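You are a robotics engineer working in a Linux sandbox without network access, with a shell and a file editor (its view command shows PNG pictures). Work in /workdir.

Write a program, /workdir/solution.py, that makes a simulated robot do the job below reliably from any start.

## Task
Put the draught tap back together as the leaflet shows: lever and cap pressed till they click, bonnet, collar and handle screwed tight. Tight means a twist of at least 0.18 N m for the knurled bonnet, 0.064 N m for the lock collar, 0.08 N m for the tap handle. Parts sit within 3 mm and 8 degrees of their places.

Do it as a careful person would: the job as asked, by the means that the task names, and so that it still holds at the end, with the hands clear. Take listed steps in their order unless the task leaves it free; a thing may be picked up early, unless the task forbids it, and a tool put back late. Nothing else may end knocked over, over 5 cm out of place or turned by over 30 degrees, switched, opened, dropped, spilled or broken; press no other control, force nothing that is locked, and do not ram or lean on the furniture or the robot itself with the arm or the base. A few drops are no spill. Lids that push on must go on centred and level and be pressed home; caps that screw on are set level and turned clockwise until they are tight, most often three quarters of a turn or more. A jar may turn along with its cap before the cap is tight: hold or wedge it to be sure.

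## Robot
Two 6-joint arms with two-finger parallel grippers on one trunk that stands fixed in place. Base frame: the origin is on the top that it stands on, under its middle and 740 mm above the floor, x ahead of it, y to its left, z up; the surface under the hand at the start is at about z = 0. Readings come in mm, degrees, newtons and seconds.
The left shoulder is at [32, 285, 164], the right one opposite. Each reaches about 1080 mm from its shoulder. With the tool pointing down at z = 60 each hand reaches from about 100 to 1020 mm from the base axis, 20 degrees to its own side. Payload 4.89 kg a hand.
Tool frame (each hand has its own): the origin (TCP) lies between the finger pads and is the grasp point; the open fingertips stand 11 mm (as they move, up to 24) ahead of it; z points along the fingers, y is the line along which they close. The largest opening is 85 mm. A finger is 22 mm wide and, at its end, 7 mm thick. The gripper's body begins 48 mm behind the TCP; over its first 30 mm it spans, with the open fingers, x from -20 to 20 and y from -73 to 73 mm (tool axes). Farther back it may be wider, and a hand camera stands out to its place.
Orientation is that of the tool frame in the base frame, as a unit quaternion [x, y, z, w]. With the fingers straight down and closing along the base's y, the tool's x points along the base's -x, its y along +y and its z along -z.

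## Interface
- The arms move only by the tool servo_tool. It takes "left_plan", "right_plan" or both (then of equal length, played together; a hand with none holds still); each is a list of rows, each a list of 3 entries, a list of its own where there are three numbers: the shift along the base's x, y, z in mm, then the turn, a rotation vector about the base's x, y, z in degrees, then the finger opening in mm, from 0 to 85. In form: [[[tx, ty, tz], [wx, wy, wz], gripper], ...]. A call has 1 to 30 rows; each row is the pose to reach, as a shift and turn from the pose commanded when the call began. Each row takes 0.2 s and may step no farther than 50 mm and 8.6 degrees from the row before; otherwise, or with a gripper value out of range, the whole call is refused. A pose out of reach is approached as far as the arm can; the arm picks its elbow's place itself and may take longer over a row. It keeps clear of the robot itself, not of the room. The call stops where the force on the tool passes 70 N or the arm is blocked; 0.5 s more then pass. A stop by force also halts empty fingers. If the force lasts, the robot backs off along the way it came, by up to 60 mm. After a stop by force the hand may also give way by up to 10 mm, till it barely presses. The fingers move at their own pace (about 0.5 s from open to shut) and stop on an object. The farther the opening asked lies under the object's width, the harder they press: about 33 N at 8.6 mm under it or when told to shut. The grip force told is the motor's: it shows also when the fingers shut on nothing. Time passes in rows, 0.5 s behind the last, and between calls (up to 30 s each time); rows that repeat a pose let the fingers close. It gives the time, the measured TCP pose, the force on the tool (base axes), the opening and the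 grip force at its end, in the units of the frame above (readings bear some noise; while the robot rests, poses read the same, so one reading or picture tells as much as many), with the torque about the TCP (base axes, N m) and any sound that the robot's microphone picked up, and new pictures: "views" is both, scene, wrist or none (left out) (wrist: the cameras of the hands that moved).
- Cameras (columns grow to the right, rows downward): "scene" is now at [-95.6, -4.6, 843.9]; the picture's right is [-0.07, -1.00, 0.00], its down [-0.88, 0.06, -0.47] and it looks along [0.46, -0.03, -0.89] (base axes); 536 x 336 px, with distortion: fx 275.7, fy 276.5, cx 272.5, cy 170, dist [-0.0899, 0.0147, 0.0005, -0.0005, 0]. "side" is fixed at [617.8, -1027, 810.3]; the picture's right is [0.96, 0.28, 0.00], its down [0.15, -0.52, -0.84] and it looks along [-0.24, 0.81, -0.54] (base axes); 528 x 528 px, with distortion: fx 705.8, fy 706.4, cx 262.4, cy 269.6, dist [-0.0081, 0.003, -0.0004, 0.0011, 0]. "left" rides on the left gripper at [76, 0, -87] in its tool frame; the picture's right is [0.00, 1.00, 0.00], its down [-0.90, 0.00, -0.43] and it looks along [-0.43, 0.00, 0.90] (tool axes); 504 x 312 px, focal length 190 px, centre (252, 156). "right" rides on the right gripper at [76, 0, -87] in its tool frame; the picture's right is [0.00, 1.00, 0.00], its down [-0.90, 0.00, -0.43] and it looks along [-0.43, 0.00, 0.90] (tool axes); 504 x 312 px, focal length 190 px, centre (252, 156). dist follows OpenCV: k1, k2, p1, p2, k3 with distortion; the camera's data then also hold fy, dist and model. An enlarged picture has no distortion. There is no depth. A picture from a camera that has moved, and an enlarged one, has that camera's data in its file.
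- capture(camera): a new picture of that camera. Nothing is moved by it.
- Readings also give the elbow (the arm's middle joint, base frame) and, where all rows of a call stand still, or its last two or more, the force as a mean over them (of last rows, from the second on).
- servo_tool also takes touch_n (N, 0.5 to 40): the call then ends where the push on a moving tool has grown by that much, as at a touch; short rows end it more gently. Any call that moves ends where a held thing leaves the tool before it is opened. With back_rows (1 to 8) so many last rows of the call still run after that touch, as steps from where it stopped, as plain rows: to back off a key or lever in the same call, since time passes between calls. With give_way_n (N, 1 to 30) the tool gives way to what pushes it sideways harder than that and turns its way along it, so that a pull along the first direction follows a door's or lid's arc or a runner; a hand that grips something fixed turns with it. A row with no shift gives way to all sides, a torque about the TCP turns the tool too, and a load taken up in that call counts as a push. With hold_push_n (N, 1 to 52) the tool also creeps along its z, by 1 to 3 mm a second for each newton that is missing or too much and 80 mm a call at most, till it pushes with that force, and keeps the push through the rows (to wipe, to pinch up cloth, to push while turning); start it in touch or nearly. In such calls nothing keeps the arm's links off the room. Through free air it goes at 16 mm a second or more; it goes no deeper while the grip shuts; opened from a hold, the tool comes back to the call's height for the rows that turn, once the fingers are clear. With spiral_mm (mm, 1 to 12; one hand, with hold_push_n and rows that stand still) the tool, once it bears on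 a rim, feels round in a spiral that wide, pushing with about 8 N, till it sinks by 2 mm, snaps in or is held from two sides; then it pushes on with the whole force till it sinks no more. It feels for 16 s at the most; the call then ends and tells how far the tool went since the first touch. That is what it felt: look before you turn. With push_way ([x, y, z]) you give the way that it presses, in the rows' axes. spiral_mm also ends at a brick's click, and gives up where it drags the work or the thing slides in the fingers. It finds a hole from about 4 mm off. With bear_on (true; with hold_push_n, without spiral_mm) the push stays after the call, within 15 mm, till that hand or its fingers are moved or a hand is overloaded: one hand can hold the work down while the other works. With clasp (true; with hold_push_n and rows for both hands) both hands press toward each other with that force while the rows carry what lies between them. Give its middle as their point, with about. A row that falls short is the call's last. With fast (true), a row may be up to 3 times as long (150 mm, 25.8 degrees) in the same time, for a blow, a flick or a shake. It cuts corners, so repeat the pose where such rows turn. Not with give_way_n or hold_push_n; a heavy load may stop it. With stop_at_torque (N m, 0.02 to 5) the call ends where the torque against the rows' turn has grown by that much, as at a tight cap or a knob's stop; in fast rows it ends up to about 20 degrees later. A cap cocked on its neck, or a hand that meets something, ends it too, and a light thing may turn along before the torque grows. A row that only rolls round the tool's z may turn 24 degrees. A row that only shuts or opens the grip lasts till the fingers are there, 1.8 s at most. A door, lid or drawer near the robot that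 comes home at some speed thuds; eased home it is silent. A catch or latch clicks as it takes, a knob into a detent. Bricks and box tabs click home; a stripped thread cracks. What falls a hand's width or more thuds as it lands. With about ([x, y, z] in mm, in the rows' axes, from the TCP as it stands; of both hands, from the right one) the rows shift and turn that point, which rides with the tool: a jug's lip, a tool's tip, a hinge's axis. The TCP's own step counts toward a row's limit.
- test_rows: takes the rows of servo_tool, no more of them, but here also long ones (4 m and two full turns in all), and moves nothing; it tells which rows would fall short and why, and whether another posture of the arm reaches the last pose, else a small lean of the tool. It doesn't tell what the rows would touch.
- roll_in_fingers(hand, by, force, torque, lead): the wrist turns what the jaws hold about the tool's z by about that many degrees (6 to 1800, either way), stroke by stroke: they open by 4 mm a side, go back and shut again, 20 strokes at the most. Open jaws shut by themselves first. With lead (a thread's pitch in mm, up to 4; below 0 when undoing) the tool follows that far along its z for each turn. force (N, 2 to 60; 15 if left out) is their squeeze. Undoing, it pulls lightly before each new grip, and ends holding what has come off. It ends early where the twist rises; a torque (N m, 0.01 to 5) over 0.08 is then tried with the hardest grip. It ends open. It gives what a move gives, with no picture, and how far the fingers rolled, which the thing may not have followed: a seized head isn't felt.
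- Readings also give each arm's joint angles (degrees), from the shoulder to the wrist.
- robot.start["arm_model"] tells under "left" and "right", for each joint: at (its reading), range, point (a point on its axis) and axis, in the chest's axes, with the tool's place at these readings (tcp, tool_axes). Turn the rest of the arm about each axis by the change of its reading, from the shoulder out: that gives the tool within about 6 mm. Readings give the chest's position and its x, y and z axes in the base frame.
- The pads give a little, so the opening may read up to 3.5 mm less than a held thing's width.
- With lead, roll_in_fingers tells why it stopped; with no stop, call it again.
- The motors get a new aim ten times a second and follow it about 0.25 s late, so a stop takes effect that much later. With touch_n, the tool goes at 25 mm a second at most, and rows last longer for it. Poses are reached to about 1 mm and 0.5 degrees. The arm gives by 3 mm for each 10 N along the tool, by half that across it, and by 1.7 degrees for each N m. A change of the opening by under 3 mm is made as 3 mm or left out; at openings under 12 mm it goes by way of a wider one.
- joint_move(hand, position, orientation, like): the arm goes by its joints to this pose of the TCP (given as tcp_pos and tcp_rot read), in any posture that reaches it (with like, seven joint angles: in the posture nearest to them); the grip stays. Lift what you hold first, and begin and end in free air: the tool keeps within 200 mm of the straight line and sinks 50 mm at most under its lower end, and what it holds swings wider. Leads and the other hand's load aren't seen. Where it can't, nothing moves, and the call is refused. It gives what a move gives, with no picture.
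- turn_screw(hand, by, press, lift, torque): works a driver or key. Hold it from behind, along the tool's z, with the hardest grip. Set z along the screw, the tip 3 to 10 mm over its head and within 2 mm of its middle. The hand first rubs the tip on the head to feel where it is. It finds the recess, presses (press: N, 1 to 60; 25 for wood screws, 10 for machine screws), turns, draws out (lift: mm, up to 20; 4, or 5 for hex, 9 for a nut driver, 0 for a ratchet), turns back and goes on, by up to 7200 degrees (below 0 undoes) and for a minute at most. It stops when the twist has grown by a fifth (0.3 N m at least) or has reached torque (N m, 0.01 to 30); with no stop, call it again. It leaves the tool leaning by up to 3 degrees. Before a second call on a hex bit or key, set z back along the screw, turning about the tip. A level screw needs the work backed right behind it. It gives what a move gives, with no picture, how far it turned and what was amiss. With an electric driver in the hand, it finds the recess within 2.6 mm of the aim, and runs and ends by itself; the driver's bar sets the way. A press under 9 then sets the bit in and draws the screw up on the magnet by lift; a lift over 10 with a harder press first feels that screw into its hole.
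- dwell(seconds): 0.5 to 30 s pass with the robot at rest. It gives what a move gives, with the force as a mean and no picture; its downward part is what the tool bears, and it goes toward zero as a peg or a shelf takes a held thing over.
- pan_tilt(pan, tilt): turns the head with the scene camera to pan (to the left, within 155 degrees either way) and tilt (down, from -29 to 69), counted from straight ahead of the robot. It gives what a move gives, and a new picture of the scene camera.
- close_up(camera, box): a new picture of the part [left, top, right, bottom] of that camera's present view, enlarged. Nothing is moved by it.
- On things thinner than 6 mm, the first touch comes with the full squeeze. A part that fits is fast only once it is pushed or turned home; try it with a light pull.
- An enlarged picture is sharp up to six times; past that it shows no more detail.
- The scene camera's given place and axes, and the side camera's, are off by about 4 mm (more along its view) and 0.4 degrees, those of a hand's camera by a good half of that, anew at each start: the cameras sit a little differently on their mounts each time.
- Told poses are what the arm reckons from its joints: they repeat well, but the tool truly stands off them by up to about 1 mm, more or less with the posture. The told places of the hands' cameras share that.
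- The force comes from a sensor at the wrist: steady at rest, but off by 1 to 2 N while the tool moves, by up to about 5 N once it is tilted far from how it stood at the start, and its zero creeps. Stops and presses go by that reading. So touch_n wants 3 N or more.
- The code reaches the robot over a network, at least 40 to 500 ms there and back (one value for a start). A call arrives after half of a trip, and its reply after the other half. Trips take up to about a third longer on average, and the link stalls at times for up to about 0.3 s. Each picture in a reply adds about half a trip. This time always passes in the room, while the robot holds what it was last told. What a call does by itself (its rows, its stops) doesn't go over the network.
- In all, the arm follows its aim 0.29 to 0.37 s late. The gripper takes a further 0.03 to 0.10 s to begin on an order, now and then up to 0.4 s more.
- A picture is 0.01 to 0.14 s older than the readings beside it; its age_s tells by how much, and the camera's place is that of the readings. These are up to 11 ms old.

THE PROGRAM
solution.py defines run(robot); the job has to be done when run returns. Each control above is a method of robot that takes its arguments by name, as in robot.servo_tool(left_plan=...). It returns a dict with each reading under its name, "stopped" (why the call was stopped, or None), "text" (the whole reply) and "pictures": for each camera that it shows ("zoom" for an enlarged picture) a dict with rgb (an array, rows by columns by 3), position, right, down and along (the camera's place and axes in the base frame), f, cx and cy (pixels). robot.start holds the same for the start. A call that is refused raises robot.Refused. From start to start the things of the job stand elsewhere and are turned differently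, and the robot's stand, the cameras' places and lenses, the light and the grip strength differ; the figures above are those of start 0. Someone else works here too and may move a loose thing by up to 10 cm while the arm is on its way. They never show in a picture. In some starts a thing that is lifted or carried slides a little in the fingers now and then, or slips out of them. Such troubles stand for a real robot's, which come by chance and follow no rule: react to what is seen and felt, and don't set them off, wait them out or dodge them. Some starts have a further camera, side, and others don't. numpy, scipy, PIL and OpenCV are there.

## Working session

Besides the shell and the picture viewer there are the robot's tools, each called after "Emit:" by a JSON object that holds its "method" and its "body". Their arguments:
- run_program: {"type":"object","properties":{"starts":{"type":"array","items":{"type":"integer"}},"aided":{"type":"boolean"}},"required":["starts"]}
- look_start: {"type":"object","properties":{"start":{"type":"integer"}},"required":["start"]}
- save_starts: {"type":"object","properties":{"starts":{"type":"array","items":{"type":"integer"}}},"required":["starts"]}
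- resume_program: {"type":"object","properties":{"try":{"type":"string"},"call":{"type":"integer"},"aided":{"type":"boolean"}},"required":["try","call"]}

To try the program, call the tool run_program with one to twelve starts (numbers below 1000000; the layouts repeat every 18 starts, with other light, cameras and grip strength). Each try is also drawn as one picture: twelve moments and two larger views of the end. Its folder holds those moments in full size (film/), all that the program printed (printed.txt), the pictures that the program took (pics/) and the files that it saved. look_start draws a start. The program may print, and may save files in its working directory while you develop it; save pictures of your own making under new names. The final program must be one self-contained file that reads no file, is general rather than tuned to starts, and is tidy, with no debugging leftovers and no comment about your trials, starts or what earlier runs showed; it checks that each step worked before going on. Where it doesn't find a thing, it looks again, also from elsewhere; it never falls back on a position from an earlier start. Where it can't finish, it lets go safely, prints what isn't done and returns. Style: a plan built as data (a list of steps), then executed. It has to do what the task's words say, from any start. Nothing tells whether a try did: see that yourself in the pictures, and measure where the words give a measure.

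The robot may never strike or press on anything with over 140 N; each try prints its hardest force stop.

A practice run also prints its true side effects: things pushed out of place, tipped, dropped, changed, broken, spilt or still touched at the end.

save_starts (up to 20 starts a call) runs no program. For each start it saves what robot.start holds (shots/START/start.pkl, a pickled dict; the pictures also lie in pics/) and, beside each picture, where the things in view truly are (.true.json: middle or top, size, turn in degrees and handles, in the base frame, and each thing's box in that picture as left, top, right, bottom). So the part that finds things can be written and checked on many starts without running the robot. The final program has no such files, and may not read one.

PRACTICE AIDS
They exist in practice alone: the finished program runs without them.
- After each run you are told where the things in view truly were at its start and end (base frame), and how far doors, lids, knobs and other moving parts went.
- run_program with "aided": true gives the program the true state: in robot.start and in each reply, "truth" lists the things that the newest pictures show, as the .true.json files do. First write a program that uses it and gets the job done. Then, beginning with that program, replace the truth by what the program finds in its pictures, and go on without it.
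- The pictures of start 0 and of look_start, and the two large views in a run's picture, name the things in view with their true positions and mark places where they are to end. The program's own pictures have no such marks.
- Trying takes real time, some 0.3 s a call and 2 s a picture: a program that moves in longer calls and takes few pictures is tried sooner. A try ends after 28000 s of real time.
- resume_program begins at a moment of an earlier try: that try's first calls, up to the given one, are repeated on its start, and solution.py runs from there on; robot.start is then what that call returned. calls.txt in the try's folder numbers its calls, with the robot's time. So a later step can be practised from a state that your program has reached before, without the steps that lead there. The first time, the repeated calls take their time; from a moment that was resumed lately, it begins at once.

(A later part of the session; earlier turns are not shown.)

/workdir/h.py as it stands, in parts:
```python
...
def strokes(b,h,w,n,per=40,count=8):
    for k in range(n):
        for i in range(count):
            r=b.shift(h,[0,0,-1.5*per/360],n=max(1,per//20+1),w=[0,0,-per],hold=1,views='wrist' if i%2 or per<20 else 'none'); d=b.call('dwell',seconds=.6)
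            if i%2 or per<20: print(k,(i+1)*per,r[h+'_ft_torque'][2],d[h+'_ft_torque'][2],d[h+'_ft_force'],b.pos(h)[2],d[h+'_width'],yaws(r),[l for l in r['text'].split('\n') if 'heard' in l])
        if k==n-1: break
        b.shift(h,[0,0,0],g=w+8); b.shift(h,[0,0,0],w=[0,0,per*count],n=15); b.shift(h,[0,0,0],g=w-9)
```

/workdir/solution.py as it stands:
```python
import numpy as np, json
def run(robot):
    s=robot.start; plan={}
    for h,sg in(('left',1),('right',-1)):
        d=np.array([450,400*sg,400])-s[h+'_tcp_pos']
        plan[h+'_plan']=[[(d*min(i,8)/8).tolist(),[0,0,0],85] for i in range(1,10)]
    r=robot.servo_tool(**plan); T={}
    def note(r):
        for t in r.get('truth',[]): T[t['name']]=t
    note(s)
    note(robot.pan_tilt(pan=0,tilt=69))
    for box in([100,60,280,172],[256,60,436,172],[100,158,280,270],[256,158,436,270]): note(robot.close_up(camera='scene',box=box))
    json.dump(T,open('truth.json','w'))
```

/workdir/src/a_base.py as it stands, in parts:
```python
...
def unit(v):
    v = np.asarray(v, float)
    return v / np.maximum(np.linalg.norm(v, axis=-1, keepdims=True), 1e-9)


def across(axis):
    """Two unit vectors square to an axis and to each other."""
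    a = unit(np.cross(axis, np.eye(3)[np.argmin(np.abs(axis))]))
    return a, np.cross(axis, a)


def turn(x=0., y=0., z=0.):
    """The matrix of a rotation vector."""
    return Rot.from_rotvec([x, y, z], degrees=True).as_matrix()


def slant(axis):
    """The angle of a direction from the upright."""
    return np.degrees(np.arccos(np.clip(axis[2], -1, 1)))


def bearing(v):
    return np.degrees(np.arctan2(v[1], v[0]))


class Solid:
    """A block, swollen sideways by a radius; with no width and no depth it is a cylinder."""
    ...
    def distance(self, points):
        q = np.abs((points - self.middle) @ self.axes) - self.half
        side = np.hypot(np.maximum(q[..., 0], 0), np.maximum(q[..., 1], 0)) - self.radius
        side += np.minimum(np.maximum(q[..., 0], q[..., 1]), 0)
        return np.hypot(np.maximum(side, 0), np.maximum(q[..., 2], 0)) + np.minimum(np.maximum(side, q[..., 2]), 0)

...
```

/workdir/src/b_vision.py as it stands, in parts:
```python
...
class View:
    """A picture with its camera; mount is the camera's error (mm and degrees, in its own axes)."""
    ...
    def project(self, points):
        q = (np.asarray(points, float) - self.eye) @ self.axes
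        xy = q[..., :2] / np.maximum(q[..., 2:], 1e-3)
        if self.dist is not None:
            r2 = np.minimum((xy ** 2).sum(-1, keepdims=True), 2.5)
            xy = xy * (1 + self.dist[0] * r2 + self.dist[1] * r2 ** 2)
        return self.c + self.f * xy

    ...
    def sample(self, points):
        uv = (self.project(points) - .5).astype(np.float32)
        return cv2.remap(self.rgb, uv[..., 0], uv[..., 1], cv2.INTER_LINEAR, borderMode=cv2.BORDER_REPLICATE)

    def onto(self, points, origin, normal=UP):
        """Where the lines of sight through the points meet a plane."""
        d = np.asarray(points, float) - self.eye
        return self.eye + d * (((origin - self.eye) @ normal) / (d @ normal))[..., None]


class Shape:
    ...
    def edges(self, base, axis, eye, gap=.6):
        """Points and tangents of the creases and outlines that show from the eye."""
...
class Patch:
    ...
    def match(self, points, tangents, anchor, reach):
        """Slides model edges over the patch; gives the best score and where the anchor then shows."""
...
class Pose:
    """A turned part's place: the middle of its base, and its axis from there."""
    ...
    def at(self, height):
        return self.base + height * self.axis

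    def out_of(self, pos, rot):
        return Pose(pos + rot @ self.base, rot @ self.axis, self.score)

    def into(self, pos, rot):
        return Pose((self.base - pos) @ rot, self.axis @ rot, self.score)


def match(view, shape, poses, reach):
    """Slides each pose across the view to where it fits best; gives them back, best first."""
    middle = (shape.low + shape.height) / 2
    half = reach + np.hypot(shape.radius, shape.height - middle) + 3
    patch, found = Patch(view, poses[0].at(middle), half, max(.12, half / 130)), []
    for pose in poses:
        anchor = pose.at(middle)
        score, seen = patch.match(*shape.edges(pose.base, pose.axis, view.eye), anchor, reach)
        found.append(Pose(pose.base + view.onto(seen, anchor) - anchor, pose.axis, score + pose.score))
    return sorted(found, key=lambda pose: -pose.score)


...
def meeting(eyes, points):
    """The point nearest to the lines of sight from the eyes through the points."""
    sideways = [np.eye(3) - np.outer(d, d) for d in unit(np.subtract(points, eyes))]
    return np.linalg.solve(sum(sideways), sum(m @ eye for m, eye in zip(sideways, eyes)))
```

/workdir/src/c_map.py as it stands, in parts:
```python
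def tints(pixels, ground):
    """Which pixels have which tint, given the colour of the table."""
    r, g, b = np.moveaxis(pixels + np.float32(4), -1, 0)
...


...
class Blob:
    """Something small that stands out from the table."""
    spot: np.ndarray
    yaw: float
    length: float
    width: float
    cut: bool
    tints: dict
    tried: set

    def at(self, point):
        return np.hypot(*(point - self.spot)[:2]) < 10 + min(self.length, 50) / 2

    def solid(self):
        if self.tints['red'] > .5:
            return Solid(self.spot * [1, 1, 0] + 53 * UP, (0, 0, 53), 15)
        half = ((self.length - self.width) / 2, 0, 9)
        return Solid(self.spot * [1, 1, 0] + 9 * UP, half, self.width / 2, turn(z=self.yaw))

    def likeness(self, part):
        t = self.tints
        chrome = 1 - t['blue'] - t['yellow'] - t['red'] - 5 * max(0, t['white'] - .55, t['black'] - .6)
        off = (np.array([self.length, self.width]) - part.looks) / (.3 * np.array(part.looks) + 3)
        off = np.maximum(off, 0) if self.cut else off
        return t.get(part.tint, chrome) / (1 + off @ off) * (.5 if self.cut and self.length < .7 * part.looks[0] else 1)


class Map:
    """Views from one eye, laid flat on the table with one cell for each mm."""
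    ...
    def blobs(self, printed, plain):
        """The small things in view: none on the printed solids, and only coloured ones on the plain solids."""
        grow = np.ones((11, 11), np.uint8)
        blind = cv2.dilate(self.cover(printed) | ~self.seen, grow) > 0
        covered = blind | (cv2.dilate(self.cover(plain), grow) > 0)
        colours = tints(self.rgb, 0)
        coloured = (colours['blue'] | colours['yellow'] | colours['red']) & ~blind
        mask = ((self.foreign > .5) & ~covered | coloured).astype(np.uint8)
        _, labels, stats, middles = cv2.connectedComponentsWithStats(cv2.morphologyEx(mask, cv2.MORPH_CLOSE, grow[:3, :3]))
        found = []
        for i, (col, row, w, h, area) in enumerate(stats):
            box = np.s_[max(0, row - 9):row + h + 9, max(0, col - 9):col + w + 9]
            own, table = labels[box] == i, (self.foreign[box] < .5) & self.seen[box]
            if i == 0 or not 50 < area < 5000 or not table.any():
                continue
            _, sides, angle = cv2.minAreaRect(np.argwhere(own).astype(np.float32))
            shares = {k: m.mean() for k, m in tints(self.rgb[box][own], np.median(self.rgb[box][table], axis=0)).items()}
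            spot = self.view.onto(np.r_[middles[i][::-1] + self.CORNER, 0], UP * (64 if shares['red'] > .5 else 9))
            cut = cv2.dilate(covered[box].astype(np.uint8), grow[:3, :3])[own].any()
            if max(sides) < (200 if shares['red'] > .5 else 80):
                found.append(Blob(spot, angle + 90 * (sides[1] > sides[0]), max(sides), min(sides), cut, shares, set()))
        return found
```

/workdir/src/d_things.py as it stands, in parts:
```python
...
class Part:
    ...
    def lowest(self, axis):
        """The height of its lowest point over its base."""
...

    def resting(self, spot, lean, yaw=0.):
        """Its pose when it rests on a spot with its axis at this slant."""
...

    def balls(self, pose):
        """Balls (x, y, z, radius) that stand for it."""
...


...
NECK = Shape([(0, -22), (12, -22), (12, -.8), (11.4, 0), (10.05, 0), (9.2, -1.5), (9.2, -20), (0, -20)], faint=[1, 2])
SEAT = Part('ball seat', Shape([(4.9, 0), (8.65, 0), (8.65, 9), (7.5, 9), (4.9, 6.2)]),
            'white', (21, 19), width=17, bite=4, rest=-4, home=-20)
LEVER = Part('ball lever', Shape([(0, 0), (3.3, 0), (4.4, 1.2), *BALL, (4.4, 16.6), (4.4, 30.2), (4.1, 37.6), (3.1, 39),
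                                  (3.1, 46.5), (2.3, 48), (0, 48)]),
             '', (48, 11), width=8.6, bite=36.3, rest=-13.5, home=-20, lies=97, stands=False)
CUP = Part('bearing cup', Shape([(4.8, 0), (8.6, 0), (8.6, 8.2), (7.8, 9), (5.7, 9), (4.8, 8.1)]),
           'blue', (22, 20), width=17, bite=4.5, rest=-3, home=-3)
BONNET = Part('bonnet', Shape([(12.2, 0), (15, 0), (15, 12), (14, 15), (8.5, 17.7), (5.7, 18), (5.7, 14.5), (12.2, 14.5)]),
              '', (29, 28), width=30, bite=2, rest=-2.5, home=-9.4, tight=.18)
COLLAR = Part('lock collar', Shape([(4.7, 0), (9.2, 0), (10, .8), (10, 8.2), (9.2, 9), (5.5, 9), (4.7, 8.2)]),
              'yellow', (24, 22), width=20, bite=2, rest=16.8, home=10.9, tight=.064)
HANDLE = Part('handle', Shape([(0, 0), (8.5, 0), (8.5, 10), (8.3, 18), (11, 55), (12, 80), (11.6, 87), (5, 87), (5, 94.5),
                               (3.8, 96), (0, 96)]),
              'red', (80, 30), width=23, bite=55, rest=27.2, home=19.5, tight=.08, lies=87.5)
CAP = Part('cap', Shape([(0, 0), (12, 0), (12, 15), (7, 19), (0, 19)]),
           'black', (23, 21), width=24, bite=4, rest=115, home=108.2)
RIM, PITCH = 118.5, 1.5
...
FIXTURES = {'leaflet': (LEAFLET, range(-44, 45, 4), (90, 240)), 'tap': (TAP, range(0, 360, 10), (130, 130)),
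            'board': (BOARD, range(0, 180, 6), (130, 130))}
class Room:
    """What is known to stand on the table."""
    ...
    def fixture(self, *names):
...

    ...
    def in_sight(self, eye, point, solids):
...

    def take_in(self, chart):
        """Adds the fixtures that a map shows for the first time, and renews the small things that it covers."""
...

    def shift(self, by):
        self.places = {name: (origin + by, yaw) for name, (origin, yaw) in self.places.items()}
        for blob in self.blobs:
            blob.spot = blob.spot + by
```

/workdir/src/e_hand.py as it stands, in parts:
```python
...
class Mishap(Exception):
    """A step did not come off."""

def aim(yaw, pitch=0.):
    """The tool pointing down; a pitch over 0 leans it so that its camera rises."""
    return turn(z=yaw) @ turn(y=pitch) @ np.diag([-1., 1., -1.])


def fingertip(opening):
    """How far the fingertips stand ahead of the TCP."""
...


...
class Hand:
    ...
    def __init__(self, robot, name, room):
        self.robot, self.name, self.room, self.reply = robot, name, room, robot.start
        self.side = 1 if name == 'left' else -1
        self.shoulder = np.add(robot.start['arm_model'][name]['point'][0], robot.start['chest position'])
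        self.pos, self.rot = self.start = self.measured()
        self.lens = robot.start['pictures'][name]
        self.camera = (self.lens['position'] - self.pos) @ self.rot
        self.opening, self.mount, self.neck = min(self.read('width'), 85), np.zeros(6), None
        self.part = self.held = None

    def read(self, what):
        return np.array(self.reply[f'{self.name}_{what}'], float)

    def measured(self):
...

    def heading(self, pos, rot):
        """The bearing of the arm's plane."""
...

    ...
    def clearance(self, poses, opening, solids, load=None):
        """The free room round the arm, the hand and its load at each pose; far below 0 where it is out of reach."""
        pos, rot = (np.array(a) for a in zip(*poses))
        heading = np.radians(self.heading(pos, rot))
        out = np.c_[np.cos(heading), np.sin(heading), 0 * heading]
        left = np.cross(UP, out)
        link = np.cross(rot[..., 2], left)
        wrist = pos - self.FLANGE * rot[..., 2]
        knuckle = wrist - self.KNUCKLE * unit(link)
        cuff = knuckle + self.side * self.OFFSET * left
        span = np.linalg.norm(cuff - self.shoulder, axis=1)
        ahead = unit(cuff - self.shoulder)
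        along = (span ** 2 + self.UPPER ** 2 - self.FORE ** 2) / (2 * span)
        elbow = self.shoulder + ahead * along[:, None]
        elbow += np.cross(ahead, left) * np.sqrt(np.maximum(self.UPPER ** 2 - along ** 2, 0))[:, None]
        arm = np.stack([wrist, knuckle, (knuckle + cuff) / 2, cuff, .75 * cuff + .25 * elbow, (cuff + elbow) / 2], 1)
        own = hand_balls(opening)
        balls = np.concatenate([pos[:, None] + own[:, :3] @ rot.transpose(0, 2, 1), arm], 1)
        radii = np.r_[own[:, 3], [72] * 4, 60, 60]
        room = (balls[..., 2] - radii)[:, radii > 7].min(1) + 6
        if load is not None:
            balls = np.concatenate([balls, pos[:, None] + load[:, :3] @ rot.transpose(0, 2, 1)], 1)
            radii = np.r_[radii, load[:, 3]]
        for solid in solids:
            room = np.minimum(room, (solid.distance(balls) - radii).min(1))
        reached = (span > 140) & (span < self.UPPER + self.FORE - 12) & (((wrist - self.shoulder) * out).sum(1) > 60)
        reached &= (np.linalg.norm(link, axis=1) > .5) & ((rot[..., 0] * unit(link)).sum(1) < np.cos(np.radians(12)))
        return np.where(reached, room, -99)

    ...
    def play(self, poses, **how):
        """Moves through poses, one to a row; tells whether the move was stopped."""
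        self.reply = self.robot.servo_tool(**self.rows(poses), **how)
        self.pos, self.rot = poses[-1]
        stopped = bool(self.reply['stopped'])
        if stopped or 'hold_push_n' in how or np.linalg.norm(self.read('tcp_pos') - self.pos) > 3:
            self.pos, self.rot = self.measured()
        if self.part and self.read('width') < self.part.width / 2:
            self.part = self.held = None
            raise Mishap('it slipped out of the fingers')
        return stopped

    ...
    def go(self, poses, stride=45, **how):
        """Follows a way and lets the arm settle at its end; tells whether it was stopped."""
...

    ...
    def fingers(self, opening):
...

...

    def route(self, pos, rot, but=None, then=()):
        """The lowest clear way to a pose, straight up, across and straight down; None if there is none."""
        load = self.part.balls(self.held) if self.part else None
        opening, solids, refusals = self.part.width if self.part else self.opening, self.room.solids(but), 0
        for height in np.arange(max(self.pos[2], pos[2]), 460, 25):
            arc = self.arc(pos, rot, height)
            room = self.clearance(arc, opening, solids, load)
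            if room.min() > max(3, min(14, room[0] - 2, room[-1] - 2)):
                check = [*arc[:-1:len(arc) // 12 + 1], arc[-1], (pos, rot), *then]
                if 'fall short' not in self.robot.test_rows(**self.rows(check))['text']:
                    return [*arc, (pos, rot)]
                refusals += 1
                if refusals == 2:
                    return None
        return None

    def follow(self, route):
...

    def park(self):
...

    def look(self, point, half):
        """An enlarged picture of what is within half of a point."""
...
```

```bash
cd /workdir; python - <<'E'
s=open('src/c_map.py').read()
s=s.replace("    tried: set\n","").replace(", shares, set()))",", shares))")
open('src/c_map.py','w').write(s)
E
cat > src/f_sight.py <<'E'
# ---------------------------------------------------------------- telling how a part lies

def tinted(view, part, pose):
    """Whether the picture has the part's tint where the pose puts it."""
    side = np.array(across(pose.axis))
    rings = [pose.at(h * part.shape.height) + .8 * part.width / 2 * turn(z=a)[0, :2] @ side
             for h in (.6, .9) for a in range(0, 360, 10)]
    shares = {k: m.mean() for k, m in tints(view.sample(np.array([rings])), np.median(view.rgb, axis=(0, 1))).items()}
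    return shares[part.tint] > .25 if part.tint else max(shares['blue'], shares['yellow'], shares['red']) < .3


def nearby(part, pose, yaws, leans):
    """The pose of a lying part, turned and tipped a little about its middle."""
    if abs(pose.axis[2]) > .7:
        return [Pose(pose.base, pose.axis)]
    axes = [turn(z=bearing(pose.axis) + yaw) @ turn(y=slant(pose.axis) + lean) @ UP for yaw, lean in product(yaws, leans)]
    return [Pose(pose.at(part.middle) - part.middle * axis, axis) for axis in axes]


def pick_out(view, part, spot, reach):
    """The likeliest pose of a part that rests within reach of a spot, or None."""
    on_end = [part.resting(spot, lean) for lean in (0, 180)]
    lying = [part.resting(spot, part.lies, yaw) for yaw in range(0, 360, 9)]
    fits = []
    for poses in (on_end, lying) if part.stands else (lying,):
        for rough in match(view, part.shape, poses, reach, .7)[:3]:
            close = match(view, part.shape, nearby(part, rough, (-4, -2, 0, 2, 4), (0,)), 3, .25)[0]
            fits.append(refine([view], part.shape, close, (2, 2, 4, 1, 1, 3)))
        fits = [fit for fit in fits if fit.score > FAIR and tinted(view, part, fit)]
        if any(fit.score > GOOD for fit in fits):
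            break
    return max(fits, key=lambda fit: fit.score + .06 * fit.axis[2], default=None)


def pin_down(first, second, part, pose):
    """The pose seen in one view, made exact by a second one; None if that doesn't show it there."""
    seen = match(second, part.shape, nearby(part, pose, (0,), range(-24, 25, 4)), 9, .25)[0]
    middle = meeting([first.eye, second.eye], [pose.at(part.middle), seen.at(part.middle)])
    tilt = 3 if abs(pose.axis[2]) < .7 else .3
    fit = refine([first, second], part.shape, Pose(middle - part.middle * seen.axis, seen.axis), (2, 2, 2, tilt, tilt, 3))
    return fit if refine([second], part.shape, fit, [.1] * 6).score > FAIR else None


def in_fingers(view, part, pose, rot):
    """The pose of a held part, which may have slid or turned between the pads."""
    middle = pose.at(part.middle)
    axes = [turn(*rot[:, 1] * a) @ pose.axis for a in range(-40, 41, 4)]
    seen = match(view, part.shape, [Pose(middle - part.middle * axis, axis) for axis in axes], 12, .2)[0]
    guesses = [pose] + [Pose(view.onto(seen.at(part.middle), middle, normal) - part.middle * seen.axis, seen.axis)
                        for normal in (rot[:, 0], rot[:, 2])]
    fits = [refine([view], part.shape, guess, (1, .3, 1, .3, 2, .3), rot) for guess in guesses]
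    return max(fits, key=lambda fit: fit.score + .04 * (fit is fits[0]))


E
python - <<'E'
s=open('/workdir/src/b_vision.py').read()
s=s.replace("def match(view, shape, poses, reach):","def match(view, shape, poses, reach, res):").replace("half, max(.12, half / 130)), []","half, res), []").replace("score + pose.score","score")
s=s.replace("vision\n\n","vision\n\nFAIR, GOOD = .22, .38   # how well a shape's edges must fit a picture\n\n\n",1)
open('/workdir/src/b_vision.py','w').write(s)
E
cat > src/g_job.py <<'E'
# ---------------------------------------------------------------- the job

@dataclass
class Option:
    """A pose that a hand might go to."""
    cost: float
    hand: Hand
    pos: np.ndarray
    rot: np.ndarray


def lean_in_hand(axis):
    """The pitch of the tool at which a part with this axis in the tool's frame is upright."""
    return np.degrees(np.arctan2(axis[0], -axis[2]))


def handlings(part, axis):
    """How often a part that is held with this axis must be put down before it can be fitted."""
    lean = abs(lean_in_hand(axis))
    return int(lean > 50) if not part.stands else int(np.searchsorted([8, 55, 140], lean))


def grips(part, pose, hands):
    """The ways to take a part, the pads a little above what it rests on."""
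    foot, options = pose.base[2] + part.lowest(pose.axis), []
    if abs(pose.axis[2]) > .7:
        ways = product(range(0, 360, 15), (0, 15, -15, 30, -30) if pose.axis[2] > 0 else (0, 45, -45), (0,))
    else:
        ways = product(bearing(pose.axis) + np.array([0, 180]), (0, 15, -15, 30, -30, 45, -45, 52, -52), (0, 4))
    for yaw, pitch, spare in ways:
        rot = aim(yaw, pitch)
        corner = np.array([-11 * np.sign(pitch), 0, fingertip(part.width)])
        if abs(pose.axis[2]) > .7:
            high = part.bite if pitch == 0 or part.bite > 9 else 1.2
            point = pose.at(part.middle) * [1, 1, 0] + UP * (foot + high) + 5 * np.sign(pitch) * turn(z=yaw)[:, 0]
        else:
            along = max(part.bite, 13.6) if abs(pitch) >= 45 else max(part.middle, part.bite - 6)
            point = pose.at(along + spare)
            point[2] = max(foot + 1.2, point[2] - part.width / 2)
        cost = 1000 * handlings(part, pose.axis @ rot) + abs(pitch) + 5 * spare
        if part.stands or pitch > -45:
            options += [Option(cost, hand, point - rot @ corner, rot) for hand in hands]
    return options


class Job:
    def __init__(self, robot):
        self.robot, self.room = robot, Room()
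        self.hands = {name: Hand(robot, name, self.room) for name in ('left', 'right')}
        self.hand, self.top, self.last_seen = self.hands['right'], 0., {}

    # ---- getting about

    def rank(self, options, opening, but=None):
        """The options that a hand can come straight down to, cheapest first."""
        solids, ranked = self.room.solids(but), []
        for hand in self.hands.values():
            own = [option for option in options if option.hand is hand]
            if not own:
                continue
            load = hand.part.balls(hand.held) if hand.part else None
            column = [(option.pos + UP * up, option.rot) for option in own for up in (0, 12, 30, 55, 90, 130)]
            for option, room in zip(own, hand.clearance(column, opening, solids, load).reshape(len(own), -1).min(1)):
                swing = abs(hand.yaw(option.pos, option.rot) - hand.yaw(hand.pos, hand.rot))
                effort = swing / 20 + 10 * (hand is not self.hand) + np.linalg.norm(option.pos - hand.shoulder) / 10
                if room > .3:
                    ranked.append((option.cost + effort + 8 * max(0, 12 - room), option))
        return [option for _, option in sorted(ranked, key=lambda pair: pair[0])]

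    def go_to(self, options, opening, over=0., but=None, suits=lambda option: True):
        """Brings a hand to, or over, the best option that it has a way to; None if there is none."""
        refused = []
        for option in self.rank(options, opening, but):
            hand = option.hand
            if refused.count(hand) >= 12 or not suits(option):
                continue
            if hand is not self.hand:
                self.hand.park()
                self.hand = hand
            if not hand.part:
                hand.opening = opening
            route = hand.route(option.pos + UP * over, option.rot, [(option.pos, option.rot)])
            if route:
                hand.follow(route)
                return option
            refused.append(hand)
        return None

    def look_down(self, point, half, hands=None):
        """A hand camera's picture, from nearly straight above, of what is within half of a point."""
        solids, options = self.room.solids(point), []
        for hand, yaw, rise in product(hands or self.hands.values(), range(0, 360, 20), (0, 45, 90, 150)):
            height, rot = np.clip(3.2 * half, 170, 380) + rise, aim(yaw)
            eye = point + UP * height + rot[:, 0] * max(.08 * height, half - .22 * height)
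            hidden = not self.room.in_sight(eye, point, solids)
            options.append(Option(rise / 3 + 100 * hidden, hand, eye - rot @ hand.camera, rot))
        option = self.go_to(options, 30)
        return option and option.hand.look(point, half)

    # ---- getting to know the table

    def survey(self, pan=0):
        """Maps the table with the head's camera."""
        self.clear_off()
        whole = View(self.robot.pan_tilt(pan=pan, tilt=69)['pictures']['scene'])
        uv = whole.project([(x, y, 0) for x in (-90, 720) for y in (-540, 540)]).clip(0, whole.rgb.shape[1::-1])
        low, span = uv.min(0), np.ptp(uv, axis=0)
        boxes = [np.r_[low + span * corner, low + span * np.add(corner, .53)] for corner in product((0, .47), repeat=2)]
        tiles = [self.robot.close_up(camera='scene', box=[int(v) for v in box])['pictures']['zoom'] for box in boxes]
        self.room.take_in(Map([View(tile) for tile in tiles]))

    def scan(self, spot):
        """Maps a piece of the table with a hand's camera."""
        view = self.look_down(spot * [1, 1, 0], 150)
        if view:
            self.room.take_in(Map([view]))

    def find_tap(self):
        for pan in (0, 25, -25):
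            self.survey(pan)
            if len(self.room.places) == len(FIXTURES):
                break
        if 'tap' not in self.room.places:
            raise Mishap('the tap is nowhere to be seen')

    def measure_neck(self, name):
        """Finds the tap's neck as one hand reckons it, and how that hand's camera sits on its mount."""
        hand, neck = self.hands[name], self.room.places['tap'][0] + UP * RIM

        def sight(view, reach):
            poses = [Pose(neck + unit(view.eye - neck) * d, UP) for d in range(-8, 9, 4)]
            return refine([view], NECK, match(view, NECK, poses, reach, .2)[0], (3, 3, 3, .1, .1, .1))

        def solve(views, fits, leeway):
            def miss(x):
                errors = [(View(view.pic, x[:6]).project(neck + x[6:]) - view.project(fit.base)) / view.f * 150
                          for view, fit in zip(views, fits) if fit.score > FAIR]
                return np.r_[np.ravel(errors) / .1, x / [3, 3, 5, .4, .4, .4, 20, 20, leeway]]
            x = least_squares(miss, np.zeros(9), loss='soft_l1').x
            return x[:6], neck + x[6:]

        views = [self.look_down(neck, 42, [hand])]
        fits = [sight(views[0], 28)] if views[0] else []
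        if not fits or fits[0].score < FAIR:
            raise Mishap(f"the {name} hand's camera does not show the tap's neck")
        neck = views[0].onto(fits[0].base, neck)
        for yaw, height in ((-140, 130), (-140, 40), (-45, 40), (45, 40), (140, 40)):
            hand.opening, pos = 40, neck + UP * height
            hand.follow(self.way(pos, aim(hand.heading(pos, aim(0)) + yaw)))
            views.append(hand.look(neck, 24))
            fits.append(sight(views[-1], 9))
        hand.mount, neck = solve(views, fits, 1)

        hand.opening = 0
        hand.go([(neck + UP * (fingertip(0) + 7) + 7 * hand.rot[:, 0], hand.rot)], 4)
        if hand.shift(-12 * UP, .8, touch_n=4):
            neck[2] = hand.pos[2] - fingertip(0)
        hand.shift(20 * UP)
        views = [View(view.pic, hand.mount) for view in views]
        fits = [refine([view], NECK, Pose(neck, UP), (1, 1, 1, .1, .1, .1)) for view in views]
        hand.mount, hand.neck = solve(views, fits, .1)
        if sum(fit.score > FAIR for fit in fits) < 4:
            raise Mishap(f"the {name} hand's pictures of the neck do not agree")
        self.room.shift((hand.neck - self.room.places['tap'][0]) * [1, 1, 0])

    def way(self, pos, rot):
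        route = self.hand.route(pos, rot)
        if not route:
            raise Mishap(f'the {self.hand.name} arm has no clear way')
        return route

    # ---- fetching a part

    def spots(self, part):
        """Spots where a part may be, and how far from them; looks about as it runs out of them."""
        tap, yaw = self.room.places['tap']
        areas = [tap + turn(z=yaw) @ [110, 0, 0], None, *(np.array([x, y, 0.]) for x, y in SEARCHED), None]
        plates = [self.room.fixture(name)[0].middle for name in ('board', 'tap') if name in self.room.places]
        tried = []
        if part.name in self.last_seen:
            areas.insert(0, self.last_seen[part.name])
            yield self.last_seen[part.name], 28
        while True:
            fresh = [blob for blob in self.room.blobs if all(np.linalg.norm(blob.spot - spot) > 12 for spot in tried)]
            blob = max(fresh, key=lambda b: b.likeness(part), default=None)
            if blob and blob.likeness(part) > .2:
                tried.append(blob.spot)
                areas.insert(0, blob.spot)
                yield blob.spot, 28
            elif plates and len(areas) <= len(SEARCHED) + len(plates) + 1:
                yield plates.pop(0), 62
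            elif not areas:
                return
            elif areas[0] is None:
                areas.pop(0)
                self.survey()
            else:
                self.scan(areas.pop(0))

    def find(self, part):
        for spot, reach in self.spots(part):
            floor = self.room.floor(spot)
            view = self.look_down(floor + UP * max(spot[2], 9), reach + max(part.middle, 15))
            pose = view and pick_out(view, part, floor, reach)
            if pose:
                self.last_seen[part.name] = pose.at(part.middle)
                self.room.note(part, pose)
                return view, pose
        raise Lost(f'the {part.name} is nowhere to be seen')

    def take(self, part, shunned):
        """Finds a part and lifts it; a grip that is tried is added to those shunned."""
        first, pose = self.find(part)
        middle, opening = pose.at(part.middle), part.width + 9
        options, solids = grips(part, pose, self.hands.values()), self.room.solids(middle)
        over = (part.shape.height - part.bite if pose.axis[2] > .7 else 2 * part.shape.radius) + 12
        for option in options:
            eye = option.pos + UP * over + option.rot @ option.hand.camera
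            option.cost += 60 * (not self.room.in_sight(eye, middle, solids))
            option.cost += 150 * sum(option.rot[:, 0] @ rot[:, 0] > .8 for rot in shunned)
        option = self.go_to(options, opening, over, middle)
        if not option:
            raise Mishap(f'no hand can get at the {part.name}')
        hand = option.hand
        shunned.append(option.rot)
        exact = pin_down(first, hand.look(middle, 8 + max(part.middle, 14)), part, pose)
        if not exact:
            raise Mishap(f'the {part.name} is no longer as it was seen')
        option = max(grips(part, exact, [hand]), key=lambda o: np.sum(o.rot * option.rot) - abs(o.cost - option.cost) / 1e4)
        hand.go([(option.pos + UP * (over - 4), option.rot)])
        if hand.go([(option.pos, option.rot)], 3, touch_n=5) and hand.pos[2] > option.pos[2] + 1.5:
            hand.shift(over * UP)
            raise Mishap(f'the fingers met something on their way down to the {part.name}')
        hand.fingers(0)
        if abs(hand.read('width') - part.width) > 2.5:
            hand.fingers(opening)
            hand.shift(over * UP)
            raise Mishap(f'the fingers did not close on the {part.name}')
        held = exact.into(*hand.measured())
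        hand.part, hand.held = part, Pose(held.base * [1, 0, 1], unit(held.axis * [1, 0, 1]))
        self.room.blobs = [blob for blob in self.room.blobs if not blob.at(middle)]
        hand.shift(25 * UP, 8)

    def check_hold(self):
        """Looks at how the held part now sits in the fingers."""
        hand, part = self.hand, self.hand.part
        pos, rot = hand.measured()
        pose = hand.held.out_of(pos, rot)
        fit = in_fingers(hand.look(pose.at(part.middle), 6 + max(part.middle, 14)), part, pose, rot)
        moved = max(np.linalg.norm(fit.at(h) - pose.at(h)) for h in (0, part.shape.height))
        if fit.score > FAIR and moved > 1:
            hand.held = fit.into(pos, rot)

    def put_down(self):
        """Puts the held part on a free spot of the table, such that it can be taken in a better way."""
        hand, part, held = self.hand, self.hand.part, self.hand.held
        lean, solids = lean_in_hand(held.axis), self.room.solids()
        pitches = [(lean + s + 180) % 360 - 180 for s in (0, part.lies, -part.lies, 180)[not part.stands:]]
        pitch = next((p for p in pitches if abs(p) < 56), 0)
        spots = np.array([(x, y, 0.) for x in range(140, 500, 40) for y in range(-320, 321, 40)])
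        room = np.min([solid.distance(spots + 8 * UP) for solid in solids], axis=0)
        options = []
        for (spot, free), yaw in product(sorted(zip(spots, room), key=lambda s: -min(s[1], 110))[:60], range(0, 360, 30)):
            rot = aim(yaw, pitch)
            pose = held.out_of(np.zeros(3), rot)
            pads = (rot @ [11, 0, fingertip(part.width)])[2], (rot @ [-11, 0, fingertip(part.width)])[2]
            pos = spot - pose.at(part.middle) * [1, 1, 0] - UP * min(pose.base[2] + part.lowest(pose.axis), *pads)
            options.append(Option(np.linalg.norm(pos - hand.pos) / 10 - min(free, 110), hand, pos, rot))

        def better(option):
            pose = held.out_of(option.pos, option.rot)
            ways = grips(part, pose, [hand])
            best = min(way.cost for way in ways)
            ways = [(way.pos, way.rot) for way in ways if way.cost < best + 15]
            return hand.clearance(ways, part.width + 9, solids).max() > 5

        option = self.go_to(options, part.width, 15, suits=better) or self.go_to(options, part.width, 15)
        if not option:
            raise Mishap(f'there is no room to put the {part.name} down')
        hand.go([(option.pos - 8 * UP, option.rot)], 1.5, touch_n=3.5)
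        pose = self.let_go(30)
        self.last_seen[part.name] = pose.at(part.middle)
        self.room.note(part, pose)

    def let_go(self, rise):
        hand = self.hand
        pose, width = hand.held.out_of(hand.pos, hand.rot), hand.part.width
        hand.part = hand.held = None
        hand.fingers(width + 9)
        hand.shift(rise * UP, 10)
        return pose

    # ---- fitting a part

    def height(self):
        """The held part's base over the neck's rim."""
        return self.hand.held.out_of(*self.hand.measured()).base[2] - self.hand.neck[2]

    def over_neck(self, part):
        """Holds the part upright over the neck, with the wrist wound back if it is to be screwed on."""
        hand = self.hand
        point, options = hand.neck + UP * (self.top + 8), []
        for wound in (160,) if part.tight else range(-150, 151, 15):
            rot = aim(hand.heading(point, aim(0)) + wound)
            rot = Rot.align_vectors([UP], [rot @ hand.held.axis])[0].as_matrix() @ rot
            options.append(Option(0, hand, point - rot @ hand.held.base, rot))
        solids = [solid for solid in self.room.solids() if solid.distance(hand.neck + UP * (self.top - 1)) > 0]

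        def roomy(option):
            low = option.pos + UP * (part.home - self.top - 8)
            return part.stands or hand.clearance([(low, option.rot)], part.width, solids)[0] > 3

        if not self.go_to(options, part.width, suits=roomy):
            raise Mishap(f'the {part.name} cannot be brought over the tap')

    def set_on(self, part):
        """Lowers the held part till it rests where it belongs, feeling for the way in if it is caught."""
        hand = self.hand
        self.over_neck(part)
        before = hand.held
        self.check_hold()
        if hand.held is not before:
            if handlings(part, hand.held.axis) > (abs(lean_in_hand(hand.held.axis)) < 20):
                raise Mishap(f'the {part.name} has turned in the fingers')
            self.over_neck(part)
        for feel in (False, True):
            if feel:
                hand.play([(hand.pos, hand.rot)] * 3, hold_push_n=7, spiral_mm=3, push_way=[0, 0, -1])
            elif not hand.shift((part.rest + 2.5 - self.height()) * UP, 2, touch_n=4):
                hand.shift(-5 * UP, .7, touch_n=3.5)
            if self.height() < part.rest + 1.5:
                return
        raise Mishap(f'the {part.name} did not go in')

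    def press(self, part):
        """Presses the held part down till it clicks."""
        for force in (17, 12):
            self.hand.shift((part.home - 8 - self.height()) * UP, .8, touch_n=force)
            if 'snap' in self.hand.heard or 'click' in self.hand.heard:
                return
        raise Mishap(f'the {part.name} did not click')

    def twist(self, angle, stride, **how):
        """Turns the hand clockwise round the neck, following the thread; tells how far it got and if it was stopped."""
        hand = self.hand
        pos, rot, yaw = hand.pos, hand.rot, hand.yaw(hand.pos, hand.rot)
        angles = np.linspace(0, angle, int(np.ceil(abs(angle) / stride)) + 1)[1:]
        poses = [(hand.neck + turn(z=-a) @ (pos - hand.neck) - UP * max(a, 0) * PITCH / 360, turn(z=-a) @ rot) for a in angles]
        stopped = any(hand.play(poses[i:i + 30], **how) for i in range(0, len(poses), 30))
        return yaw - hand.yaw(hand.pos, hand.rot), stopped

    def regrip(self, part, height):
        """Takes the part on the tap anew, with the hand upright and the wrist wound back."""
        hand = self.hand
        hand.part = None
        hand.fingers(part.width + 9)
        pos = hand.neck + UP * (height + part.bite + fingertip(part.width))
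        yaw = hand.yaw(hand.pos, hand.rot)
        if np.linalg.norm(hand.pos - pos) > .7 or hand.rot[2, 2] > -np.cos(np.radians(.5)):
            hand.go([(pos, aim(yaw))])
        self.twist(yaw - hand.heading(pos, aim(0)) - 160, 23)
        hand.fingers(0)
        hand.part, hand.held = part, Pose(hand.neck + UP * height, UP).into(hand.pos, hand.rot)

    def screw(self, part):
        """Starts the held part on its thread and turns it till it takes well over the twist that counts as tight."""
        hand, limit = self.hand, 1.25 * part.tight + .04
        free = hand.read('ft_force')[2]
        hand.shift(-UP)
        turned, _ = self.twist(320, 8)
        hand.shift(3 * UP, 1)
        if hand.read('ft_force')[2] > free - 2.5:
            raise Mishap(f"the {part.name}'s thread did not take")
        hand.shift(-2 * UP)
        for _ in range(12):
            self.regrip(part, max(part.home, part.rest - turned * PITCH / 360))
            angle, stopped = self.twist(320, 12, stop_at_torque=limit)
            turned += angle
            if stopped:
                break
        for _ in range(4):
            self.regrip(part, part.home)
            angle, stopped = self.twist(90, 3, stop_at_torque=limit)
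            if stopped and angle < 30:
                return
        raise Mishap(f'the {part.name} does not come tight')

    def on_tap(self, part):
        """The part's base over the neck's rim, as the camera shows it from over the tap; None if it isn't there."""
        hand = self.hand
        pose = Pose(hand.neck + UP * part.home, UP)
        if part is SEAT:
            view = self.look_down(hand.neck, 20, [hand])
        else:
            top = max(self.top, part.home + part.shape.height)
            pos = hand.neck + UP * (top + 40)
            hand.opening = part.width + 9
            hand.follow(self.way(pos, aim(hand.yaw(hand.pos, hand.rot))))
            view = hand.look(pose.at(part.middle), 8 + max(part.middle, 14))
        fits = [refine([view], part.shape, Pose(pose.at(dz), UP), (.5, .5, 1, 1, 1, 1)) for dz in np.arange(-2, 9, 1.5)]
        fit = max(fits, key=lambda f: f.score)
        return fit.base[2] - hand.neck[2] if fit.score > FAIR else None

    def fit(self, part, drive=None):
        """Fetches a part, sets it on and drives it home, starting afresh when something goes wrong."""
        shunned = []
        for _ in range(10):
            try:
                if self.hand.part:
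                    self.put_down()
                self.take(part, shunned)
                shunned.clear()
                if handlings(part, self.hand.held.axis):
                    continue
                self.set_on(part)
                if drive:
                    getattr(self, drive)(part)
                self.let_go(max(self.top, part.home + part.shape.height) - self.height() + 8)
                height = self.on_tap(part)
                self.top = max(self.top, part.home + part.shape.height)
                self.room.stack = [Solid(self.hand.neck + UP * self.top / 2, (0, 0, self.top / 2), 13)]
                return
            except Lost:
                raise
            except Mishap as mishap:
                print(f'{part.name}: {mishap}; trying again')
        raise Mishap(f'the {part.name} is not in its place')

    def clear_off(self):
        for hand in sorted(self.hands.values(), key=lambda h: h is not self.hand):
            hand.park()


SEARCHED = [(170, 290), (170, -290), (120, 0), (20, 150), (20, -150), (400, 280), (400, -280), (280, 0), (260, 460), (260, -460)]

PLAN = [
    ('find the tap', 'find_tap', ()),
    ('measure the neck with the left hand', 'measure_neck', ('left',)),
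    ('measure the neck with the right hand', 'measure_neck', ('right',)),
    ('drop in the ball seat', 'fit', (SEAT,)),
    ('press in the ball lever', 'fit', (LEVER, 'press')),
    ('put on the bearing cup', 'fit', (CUP,)),
    ('screw on the bonnet', 'fit', (BONNET, 'screw')),
    ('screw on the lock collar', 'fit', (COLLAR, 'screw')),
    ('screw on the handle', 'fit', (HANDLE, 'screw')),
    ('press on the cap', 'fit', (CAP, 'press')),
    ('move the hands clear', 'clear_off', ()),
]


def run(robot):
    job = Job(robot)
    for i, (words, action, arguments) in enumerate(PLAN):
        try:
            getattr(job, action)(*arguments)
        except (Mishap, robot.Refused) as trouble:
            print(f'Stopped: {trouble}. Not done: {"; ".join(step[0] for step in PLAN[i:])}.')
            return
        print(f'Done: {words}.')
E
python - <<'E'
s=open('/workdir/src/e_hand.py').read()
s=s.replace('''def aim(yaw''','''class Lost(Mishap):
    """A part cannot be found anywhere."""


def aim(yaw''',1)
s=s.replace("def route(self, pos, rot, but=None, then=()):","def route(self, pos, rot, then=()):").replace("self.room.solids(but), 0","self.room.solids(), 0")
s=s.replace("        self.part = self.held = None\n\n    def read","        self.part = self.held = None\n        self.heard = ''\n\n    def read")
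s=s.replace("        self.pos, self.rot = poses[-1]\n","        self.pos, self.rot = poses[-1]\n        self.heard += ''.join(line for line in self.reply['text'].splitlines() if line.startswith('heard'))\n")
open('/workdir/src/e_hand.py','w').write(s)
s=open('/workdir/src/d_things.py').read()
s=s.replace('''    def shift(self, by):''','''    def note(self, part, pose):
        """Puts a part that was seen closely in the place of what was known there."""
        middle, lying = pose.at(part.middle), abs(pose.axis[2]) < .7
        size = (part.shape.height if lying else 2 * part.shape.radius), 2 * part.shape.radius
        shares = {tint: float(tint == part.tint) for tint in ('blue', 'yellow', 'red', 'white', 'black')}
        self.blobs = [blob for blob in self.blobs if not blob.at(middle)]
        self.blobs.append(Blob(middle, bearing(pose.axis), max(size), min(size), False, shares))

    def shift(self, by):''').replace("rest=-13.5","rest=-7")
open('/workdir/src/d_things.py','w').write(s)
s=open('/workdir/src/c_map.py').read()
s=s.replace('''        if self.tints['red'] > .5:
            return Solid(self.spot * [1, 1, 0] + 53 * UP, (0, 0, 53), 15)
        half = ((self.length - self.width) / 2, 0, 9)
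        return Solid(self.spot * [1, 1, 0] + 9 * UP, half, self.width / 2, turn(z=self.yaw))''','''        if self.spot[2] > 40:
            return Solid(self.spot * [1, 1, 0] + 53 * UP, (0, 0, 53), 14)
        return Solid(self.spot, ((self.length - self.width) / 2, 0, 9), self.width / 2, turn(z=self.yaw))''')
open('/workdir/src/c_map.py','w').write(s)
s=open('/workdir/src/g_job.py').read()
s=s.replace('''        for force in (17, 12):
''','''        self.hand.heard = ''
        for force in (17, 12):
''')
open('/workdir/src/g_job.py','w').write(s)
E
cat > src/z_dev.py <<'E'


# ================= development only
import time as _time
np.set_printoptions(precision=2, suppress=True, linewidth=200)
_n = [0]; _S = {}
def _overlay(v, shape, pose, size=260):
    P, T = shape.edges(pose.base, pose.axis, v.eye, gap=1.2)
    uv = v.project(P); lo, hi = uv.min(0), uv.max(0); c = (lo + hi) / 2; half = (hi - lo).max() * .7; k = size / 2 / half
    A = np.array([[k, 0, size / 2 - k * (c[0] - .5)], [0, k, size / 2 - k * (c[1] - .5)]])
    im = cv2.warpAffine((255 * (v.rgb[:, :, ::-1] / 255.) ** .6).astype(np.uint8), A, (size, size), flags=cv2.INTER_CUBIC)
    for q in (uv - c) * k + size / 2: cv2.circle(im, (int(q[0] * 8), int(q[1] * 8)), 6, (0, 0, 255), -1, cv2.LINE_AA, 3)
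    return im
def _save(tag, v, shape, pose):
    _n[0] += 1
    im = _overlay(v, shape, pose) if pose else cv2.resize(v.rgb[:, :, ::-1], (260, 161))
    cv2.putText(im, f'{pose.score:.2f}' if pose else 'none', (2, im.shape[0] - 5), 0, .5, (0, 255, 0), 1)
    cv2.imwrite(f'o{_n[0]:02d}_{tag}.png', im)
def _p(pose, part=None):
    return f'mid {pose.at(part.middle if part else 0)} slant {slant(pose.axis):.1f} yaw {bearing(pose.axis):.0f} score {pose.score:.2f}' if pose else 'None'
def _log(*a): print(f"[{_S['calls']} t{_S['clock']:.0f}]", *a, flush=True)
def _wrap(name, after):
    f = globals()[name]
    def g(*a):
        r = f(*a); after(r, *a); return r
    globals()[name] = g
def _a1(r, view, part, spot, reach): _log('pick_out', part.name, spot, reach, _p(r, part)); _save('pick', view, part.shape, r)
def _a2(r, first, second, part, pose): _log('pin_down', _p(r, part)); _save('pin', second, part.shape, r)
def _a3(r, view, part, pose, rot):
    _log('in_fingers shift', (r.at(part.middle) - pose.at(part.middle)) @ rot, 'lean %.1f' % (lean_in_hand(r.axis @ rot) - lean_in_hand(pose.axis @ rot)), 'score %.2f' % r.score); _save('hold', view, part.shape, r)
_wrap('pick_out', _a1); _wrap('pin_down', _a2); _wrap('in_fingers', _a3)
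def _method(cls, name, after):
    f = getattr(cls, name)
    def g(self, *a, **k):
        r = f(self, *a, **k); after(self, r, *a, **k); return r
    setattr(cls, name, g)
def _st(h): return f"F {h.read('ft_force')} Tz {h.read('ft_torque')[2]:.2f} w {h.read('width')} gf {h.read('finger_force')}"
_method(Job, 'measure_neck', lambda s, r, n: _log('neck', n, s.hand.neck, 'mount', s.hand.mount))
_method(Job, 'survey', lambda s, r, *a: _log('survey', {k: (v[0][:2], v[1]) for k, v in s.room.places.items()}, len(s.room.blobs)))
_method(Job, 'scan', lambda s, r, spot: _log('scan', spot, len(s.room.blobs)))
_method(Job, 'take', lambda s, r, *a: _log('took', s.hand.name, 'yaw %.0f' % s.hand.yaw(s.hand.pos, s.hand.rot), 'lean %.0f' % lean_in_hand(s.hand.held.axis), s.hand.held.base, _st(s.hand)))
_method(Job, 'put_down', lambda s, r: _log('put down', s.hand.pos))
_method(Job, 'set_on', lambda s, r, p: _log('set on %.2f (rest %.1f)' % (s.height(), p.rest), 'off', (s.hand.held.out_of(*s.hand.measured()).base - s.hand.neck)[:2], _st(s.hand)))
_method(Job, 'press', lambda s, r, p: _log('pressed %.2f' % s.height(), s.hand.heard, _st(s.hand)))
_method(Job, 'twist', lambda s, r, a, st, **k: a > 0 and _log('  twist %.0f' % r[0], r[1], 'h %.1f' % s.height(), _st(s.hand), s.hand.reply['stopped'] and s.hand.reply['stopped'][-60:] or ''))
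_refine = refine
def refine(views, shape, *a):
    r = _refine(views, shape, *a); _S.setdefault('fits', []).append((views[-1], shape, r)); return r
def _on(s, r, part):
    v, sh, fit = max([f for f in _S['fits'] if f[0] is _S['fits'][-1][0]], key=lambda f: f[2].score)
    _log('on_tap', r and round(r - part.home, 2), 'score %.2f' % fit.score, 'off', (fit.base - s.hand.neck)[:2], 'slant %.1f' % slant(fit.axis)); _save('tap', v, sh, fit)
_method(Job, 'on_tap', _on)
class _Spy:
    def __init__(s, robot): s.r = robot; s.start = robot.start; s.Refused = robot.Refused; _S.update(calls=0, clock=0)
    def __getattr__(s, name):
        def g(**k):
            r = getattr(s.r, name)(**k); _S['calls'] += 1; _S['clock'] = r.get('clock', _S['clock'])
            odd = [l for l in r['text'].splitlines() if any(w in l for w in ('heard', 'out of reach', 'fall short', 'left the', 'slip', 'spiral'))]
            if r.get('stopped') and 'touch_n' not in k and 'stop_at_torque' not in k: odd.append(r['stopped'])
            if odd: _log('   !', name, ' | '.join(odd)[:260])
            return r
        return g
_run = run
def run(robot):
    t = _time.time(); _run(_Spy(robot)); _log('real %.0f s, cpu %.0f s' % (_time.time() - t, _time.process_time()))
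E
cat > build.sh <<'E'
#!/bin/bash
cd /workdir
if [ "$1" = final ]; then cat src/[a-g]_*.py > solution.py; else cat src/[a-g]_*.py src/z_dev.py $2 > solution.py; fi
python -c "import ast;ast.parse(open('solution.py').read())" && wc -l solution.py
E
chmod +x build.sh; ./build.sh; python -c "import solution"
```

```text
1249 solution.py
```

Emit:
{"method": "run_program", "body": {"starts": [18], "aided": true}}

```text
start 18: the program ran to its end; ended at 312 s after 193 calls; force stops 0; side effects: none; picture: runs/023_start18/film.png
truly, at the start (base frame, mm): ball seat middle [161.0, 24.0, 5.0], turned -77.0 degrees; bearing cup middle [277.0, -256.0, 5.0], turned -168.0 degrees; ball lever middle [352.0, -132.0, 6.0], turned -60.0 degrees; knurled bonnet middle [400.0, 40.0, 9.0], turned -94.0 degrees; lock collar middle [475.0, 87.0, 5.0], turned -102.0 degrees; tap handle middle [525.0, -262.0, 58.0], turned -52.0 degrees; handle cap middle [157.0, -164.0, 10.0], turned -43.0 degrees; tap leaflet middle [618.0, 80.0, 133.0], turned -95.0 degrees; drying board middle [503.0, -235.0, 14.0], turned -52.0 degrees
truly, at the end (base frame, mm): ball seat middle [325.0, -30.0, 104.0], turned -84.0 degrees; bearing cup middle [277.0, -256.0, 5.0], turned -168.0 degrees; ball lever middle [380.0, -320.0, 6.0], turned -96.0 degrees; knurled bonnet middle [400.0, 40.0, 9.0], turned -94.0 degrees; lock collar middle [475.0, 87.0, 5.0], turned -102.0 degrees; tap handle middle [525.0, -262.0, 58.0], turned -52.0 degrees; handle cap middle [157.0, -164.0, 10.0], turned -43.0 degrees; drying board middle [503.0, -235.0, 14.0], turned -52.0 degrees
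w -30 score 0.52
[109 t164] pin_down mid [ 379.68 -319.57    2.86] slant 95.9 yaw -30 score 0.33
ball lever: the fingers met something on their way down to the ball lever; trying again
[116 t176] pick_out ball lever [ 379.83 -319.35    0.  ] 28 mid [ 379.57 -319.47    5.25] slant 97.0 yaw -30 score 0.50
[120 t184] pin_down mid [ 379.51 -319.6     3.05] slant 95.5 yaw -30 score 0.37
ball lever: the fingers met something on their way down to the ball lever; trying again
[127 t196] pick_out ball lever [ 379.57 -319.47    0.  ] 28 mid [ 379.52 -319.75    5.24] slant 97.1 yaw -30 score 0.50
[131 t203] pin_down mid [ 379.59 -319.74    3.19] slant 95.2 yaw -30 score 0.32
ball lever: the fingers met something on their way down to the ball lever; trying again
[138 t215] pick_out ball lever [ 379.52 -319.75    0.  ] 28 mid [ 379.79 -319.27    5.06] slant 97.0 yaw -30 score 0.51
[142 t223] pin_down mid [ 379.63 -319.47    2.76] slant 96.1 yaw -29 score 0.33
ball lever: the fingers met something on their way down to the ball lever; trying again
[149 t235] pick_out ball lever [ 379.79 -319.27    0.  ] 28 mid [ 379.69 -319.47    4.97] slant 96.9 yaw -30 score 0.50
[153 t243] pin_down mid [ 379.68 -319.54    2.85] slant 95.3 yaw -30 score 0.37
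ball lever: the fingers met something on their way down to the ball lever; trying again
[160 t254] pick_out ball lever [ 379.69 -319.47    0.  ] 28 mid [ 379.73 -319.4     5.09] slant 97.1 yaw -30 score 0.50
[164 t262] pin_down mid [ 379.68 -319.6     2.53] slant 95.7 yaw -30 score 0.35
ball lever: the fingers met something on their way down to the ball lever; trying again
[171 t274] pick_out ball lever [ 379.73 -319.4     0.  ] 28 mid [ 379.83 -319.6     5.14] slant 97.1 yaw -30 score 0.51
[174 t279] pin_down mid [ 379.89 -319.7     5.73] slant 96.3 yaw -29 score 0.41
[178 t286] took right yaw -29 lean -96 [30.39  0.   16.24] F [-0.1  0.  -0.4] Tz 0.00 w 8.4 gf 23.8
[183 t295] put down [ 386.5 -323.4   54.6]
[186 t299] pick_out ball lever [ 380.61 -320.08    0.  ] 28 mid [ 380.17 -319.39    5.15] slant 97.0 yaw -30 score 0.52
[190 t307] pin_down mid [ 380.15 -319.62    2.43] slant 96.6 yaw -30 score 0.34
ball lever: the fingers met something on their way down to the ball lever; trying again
Stopped: the ball lever is not in its place. Not done: press in the ball lever; put on the bearing cup; screw on the bonnet; screw on the lock collar; screw on the handle; press on the cap; move the hands clear.
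[193 t312] real 196 s, cpu 19 s
```

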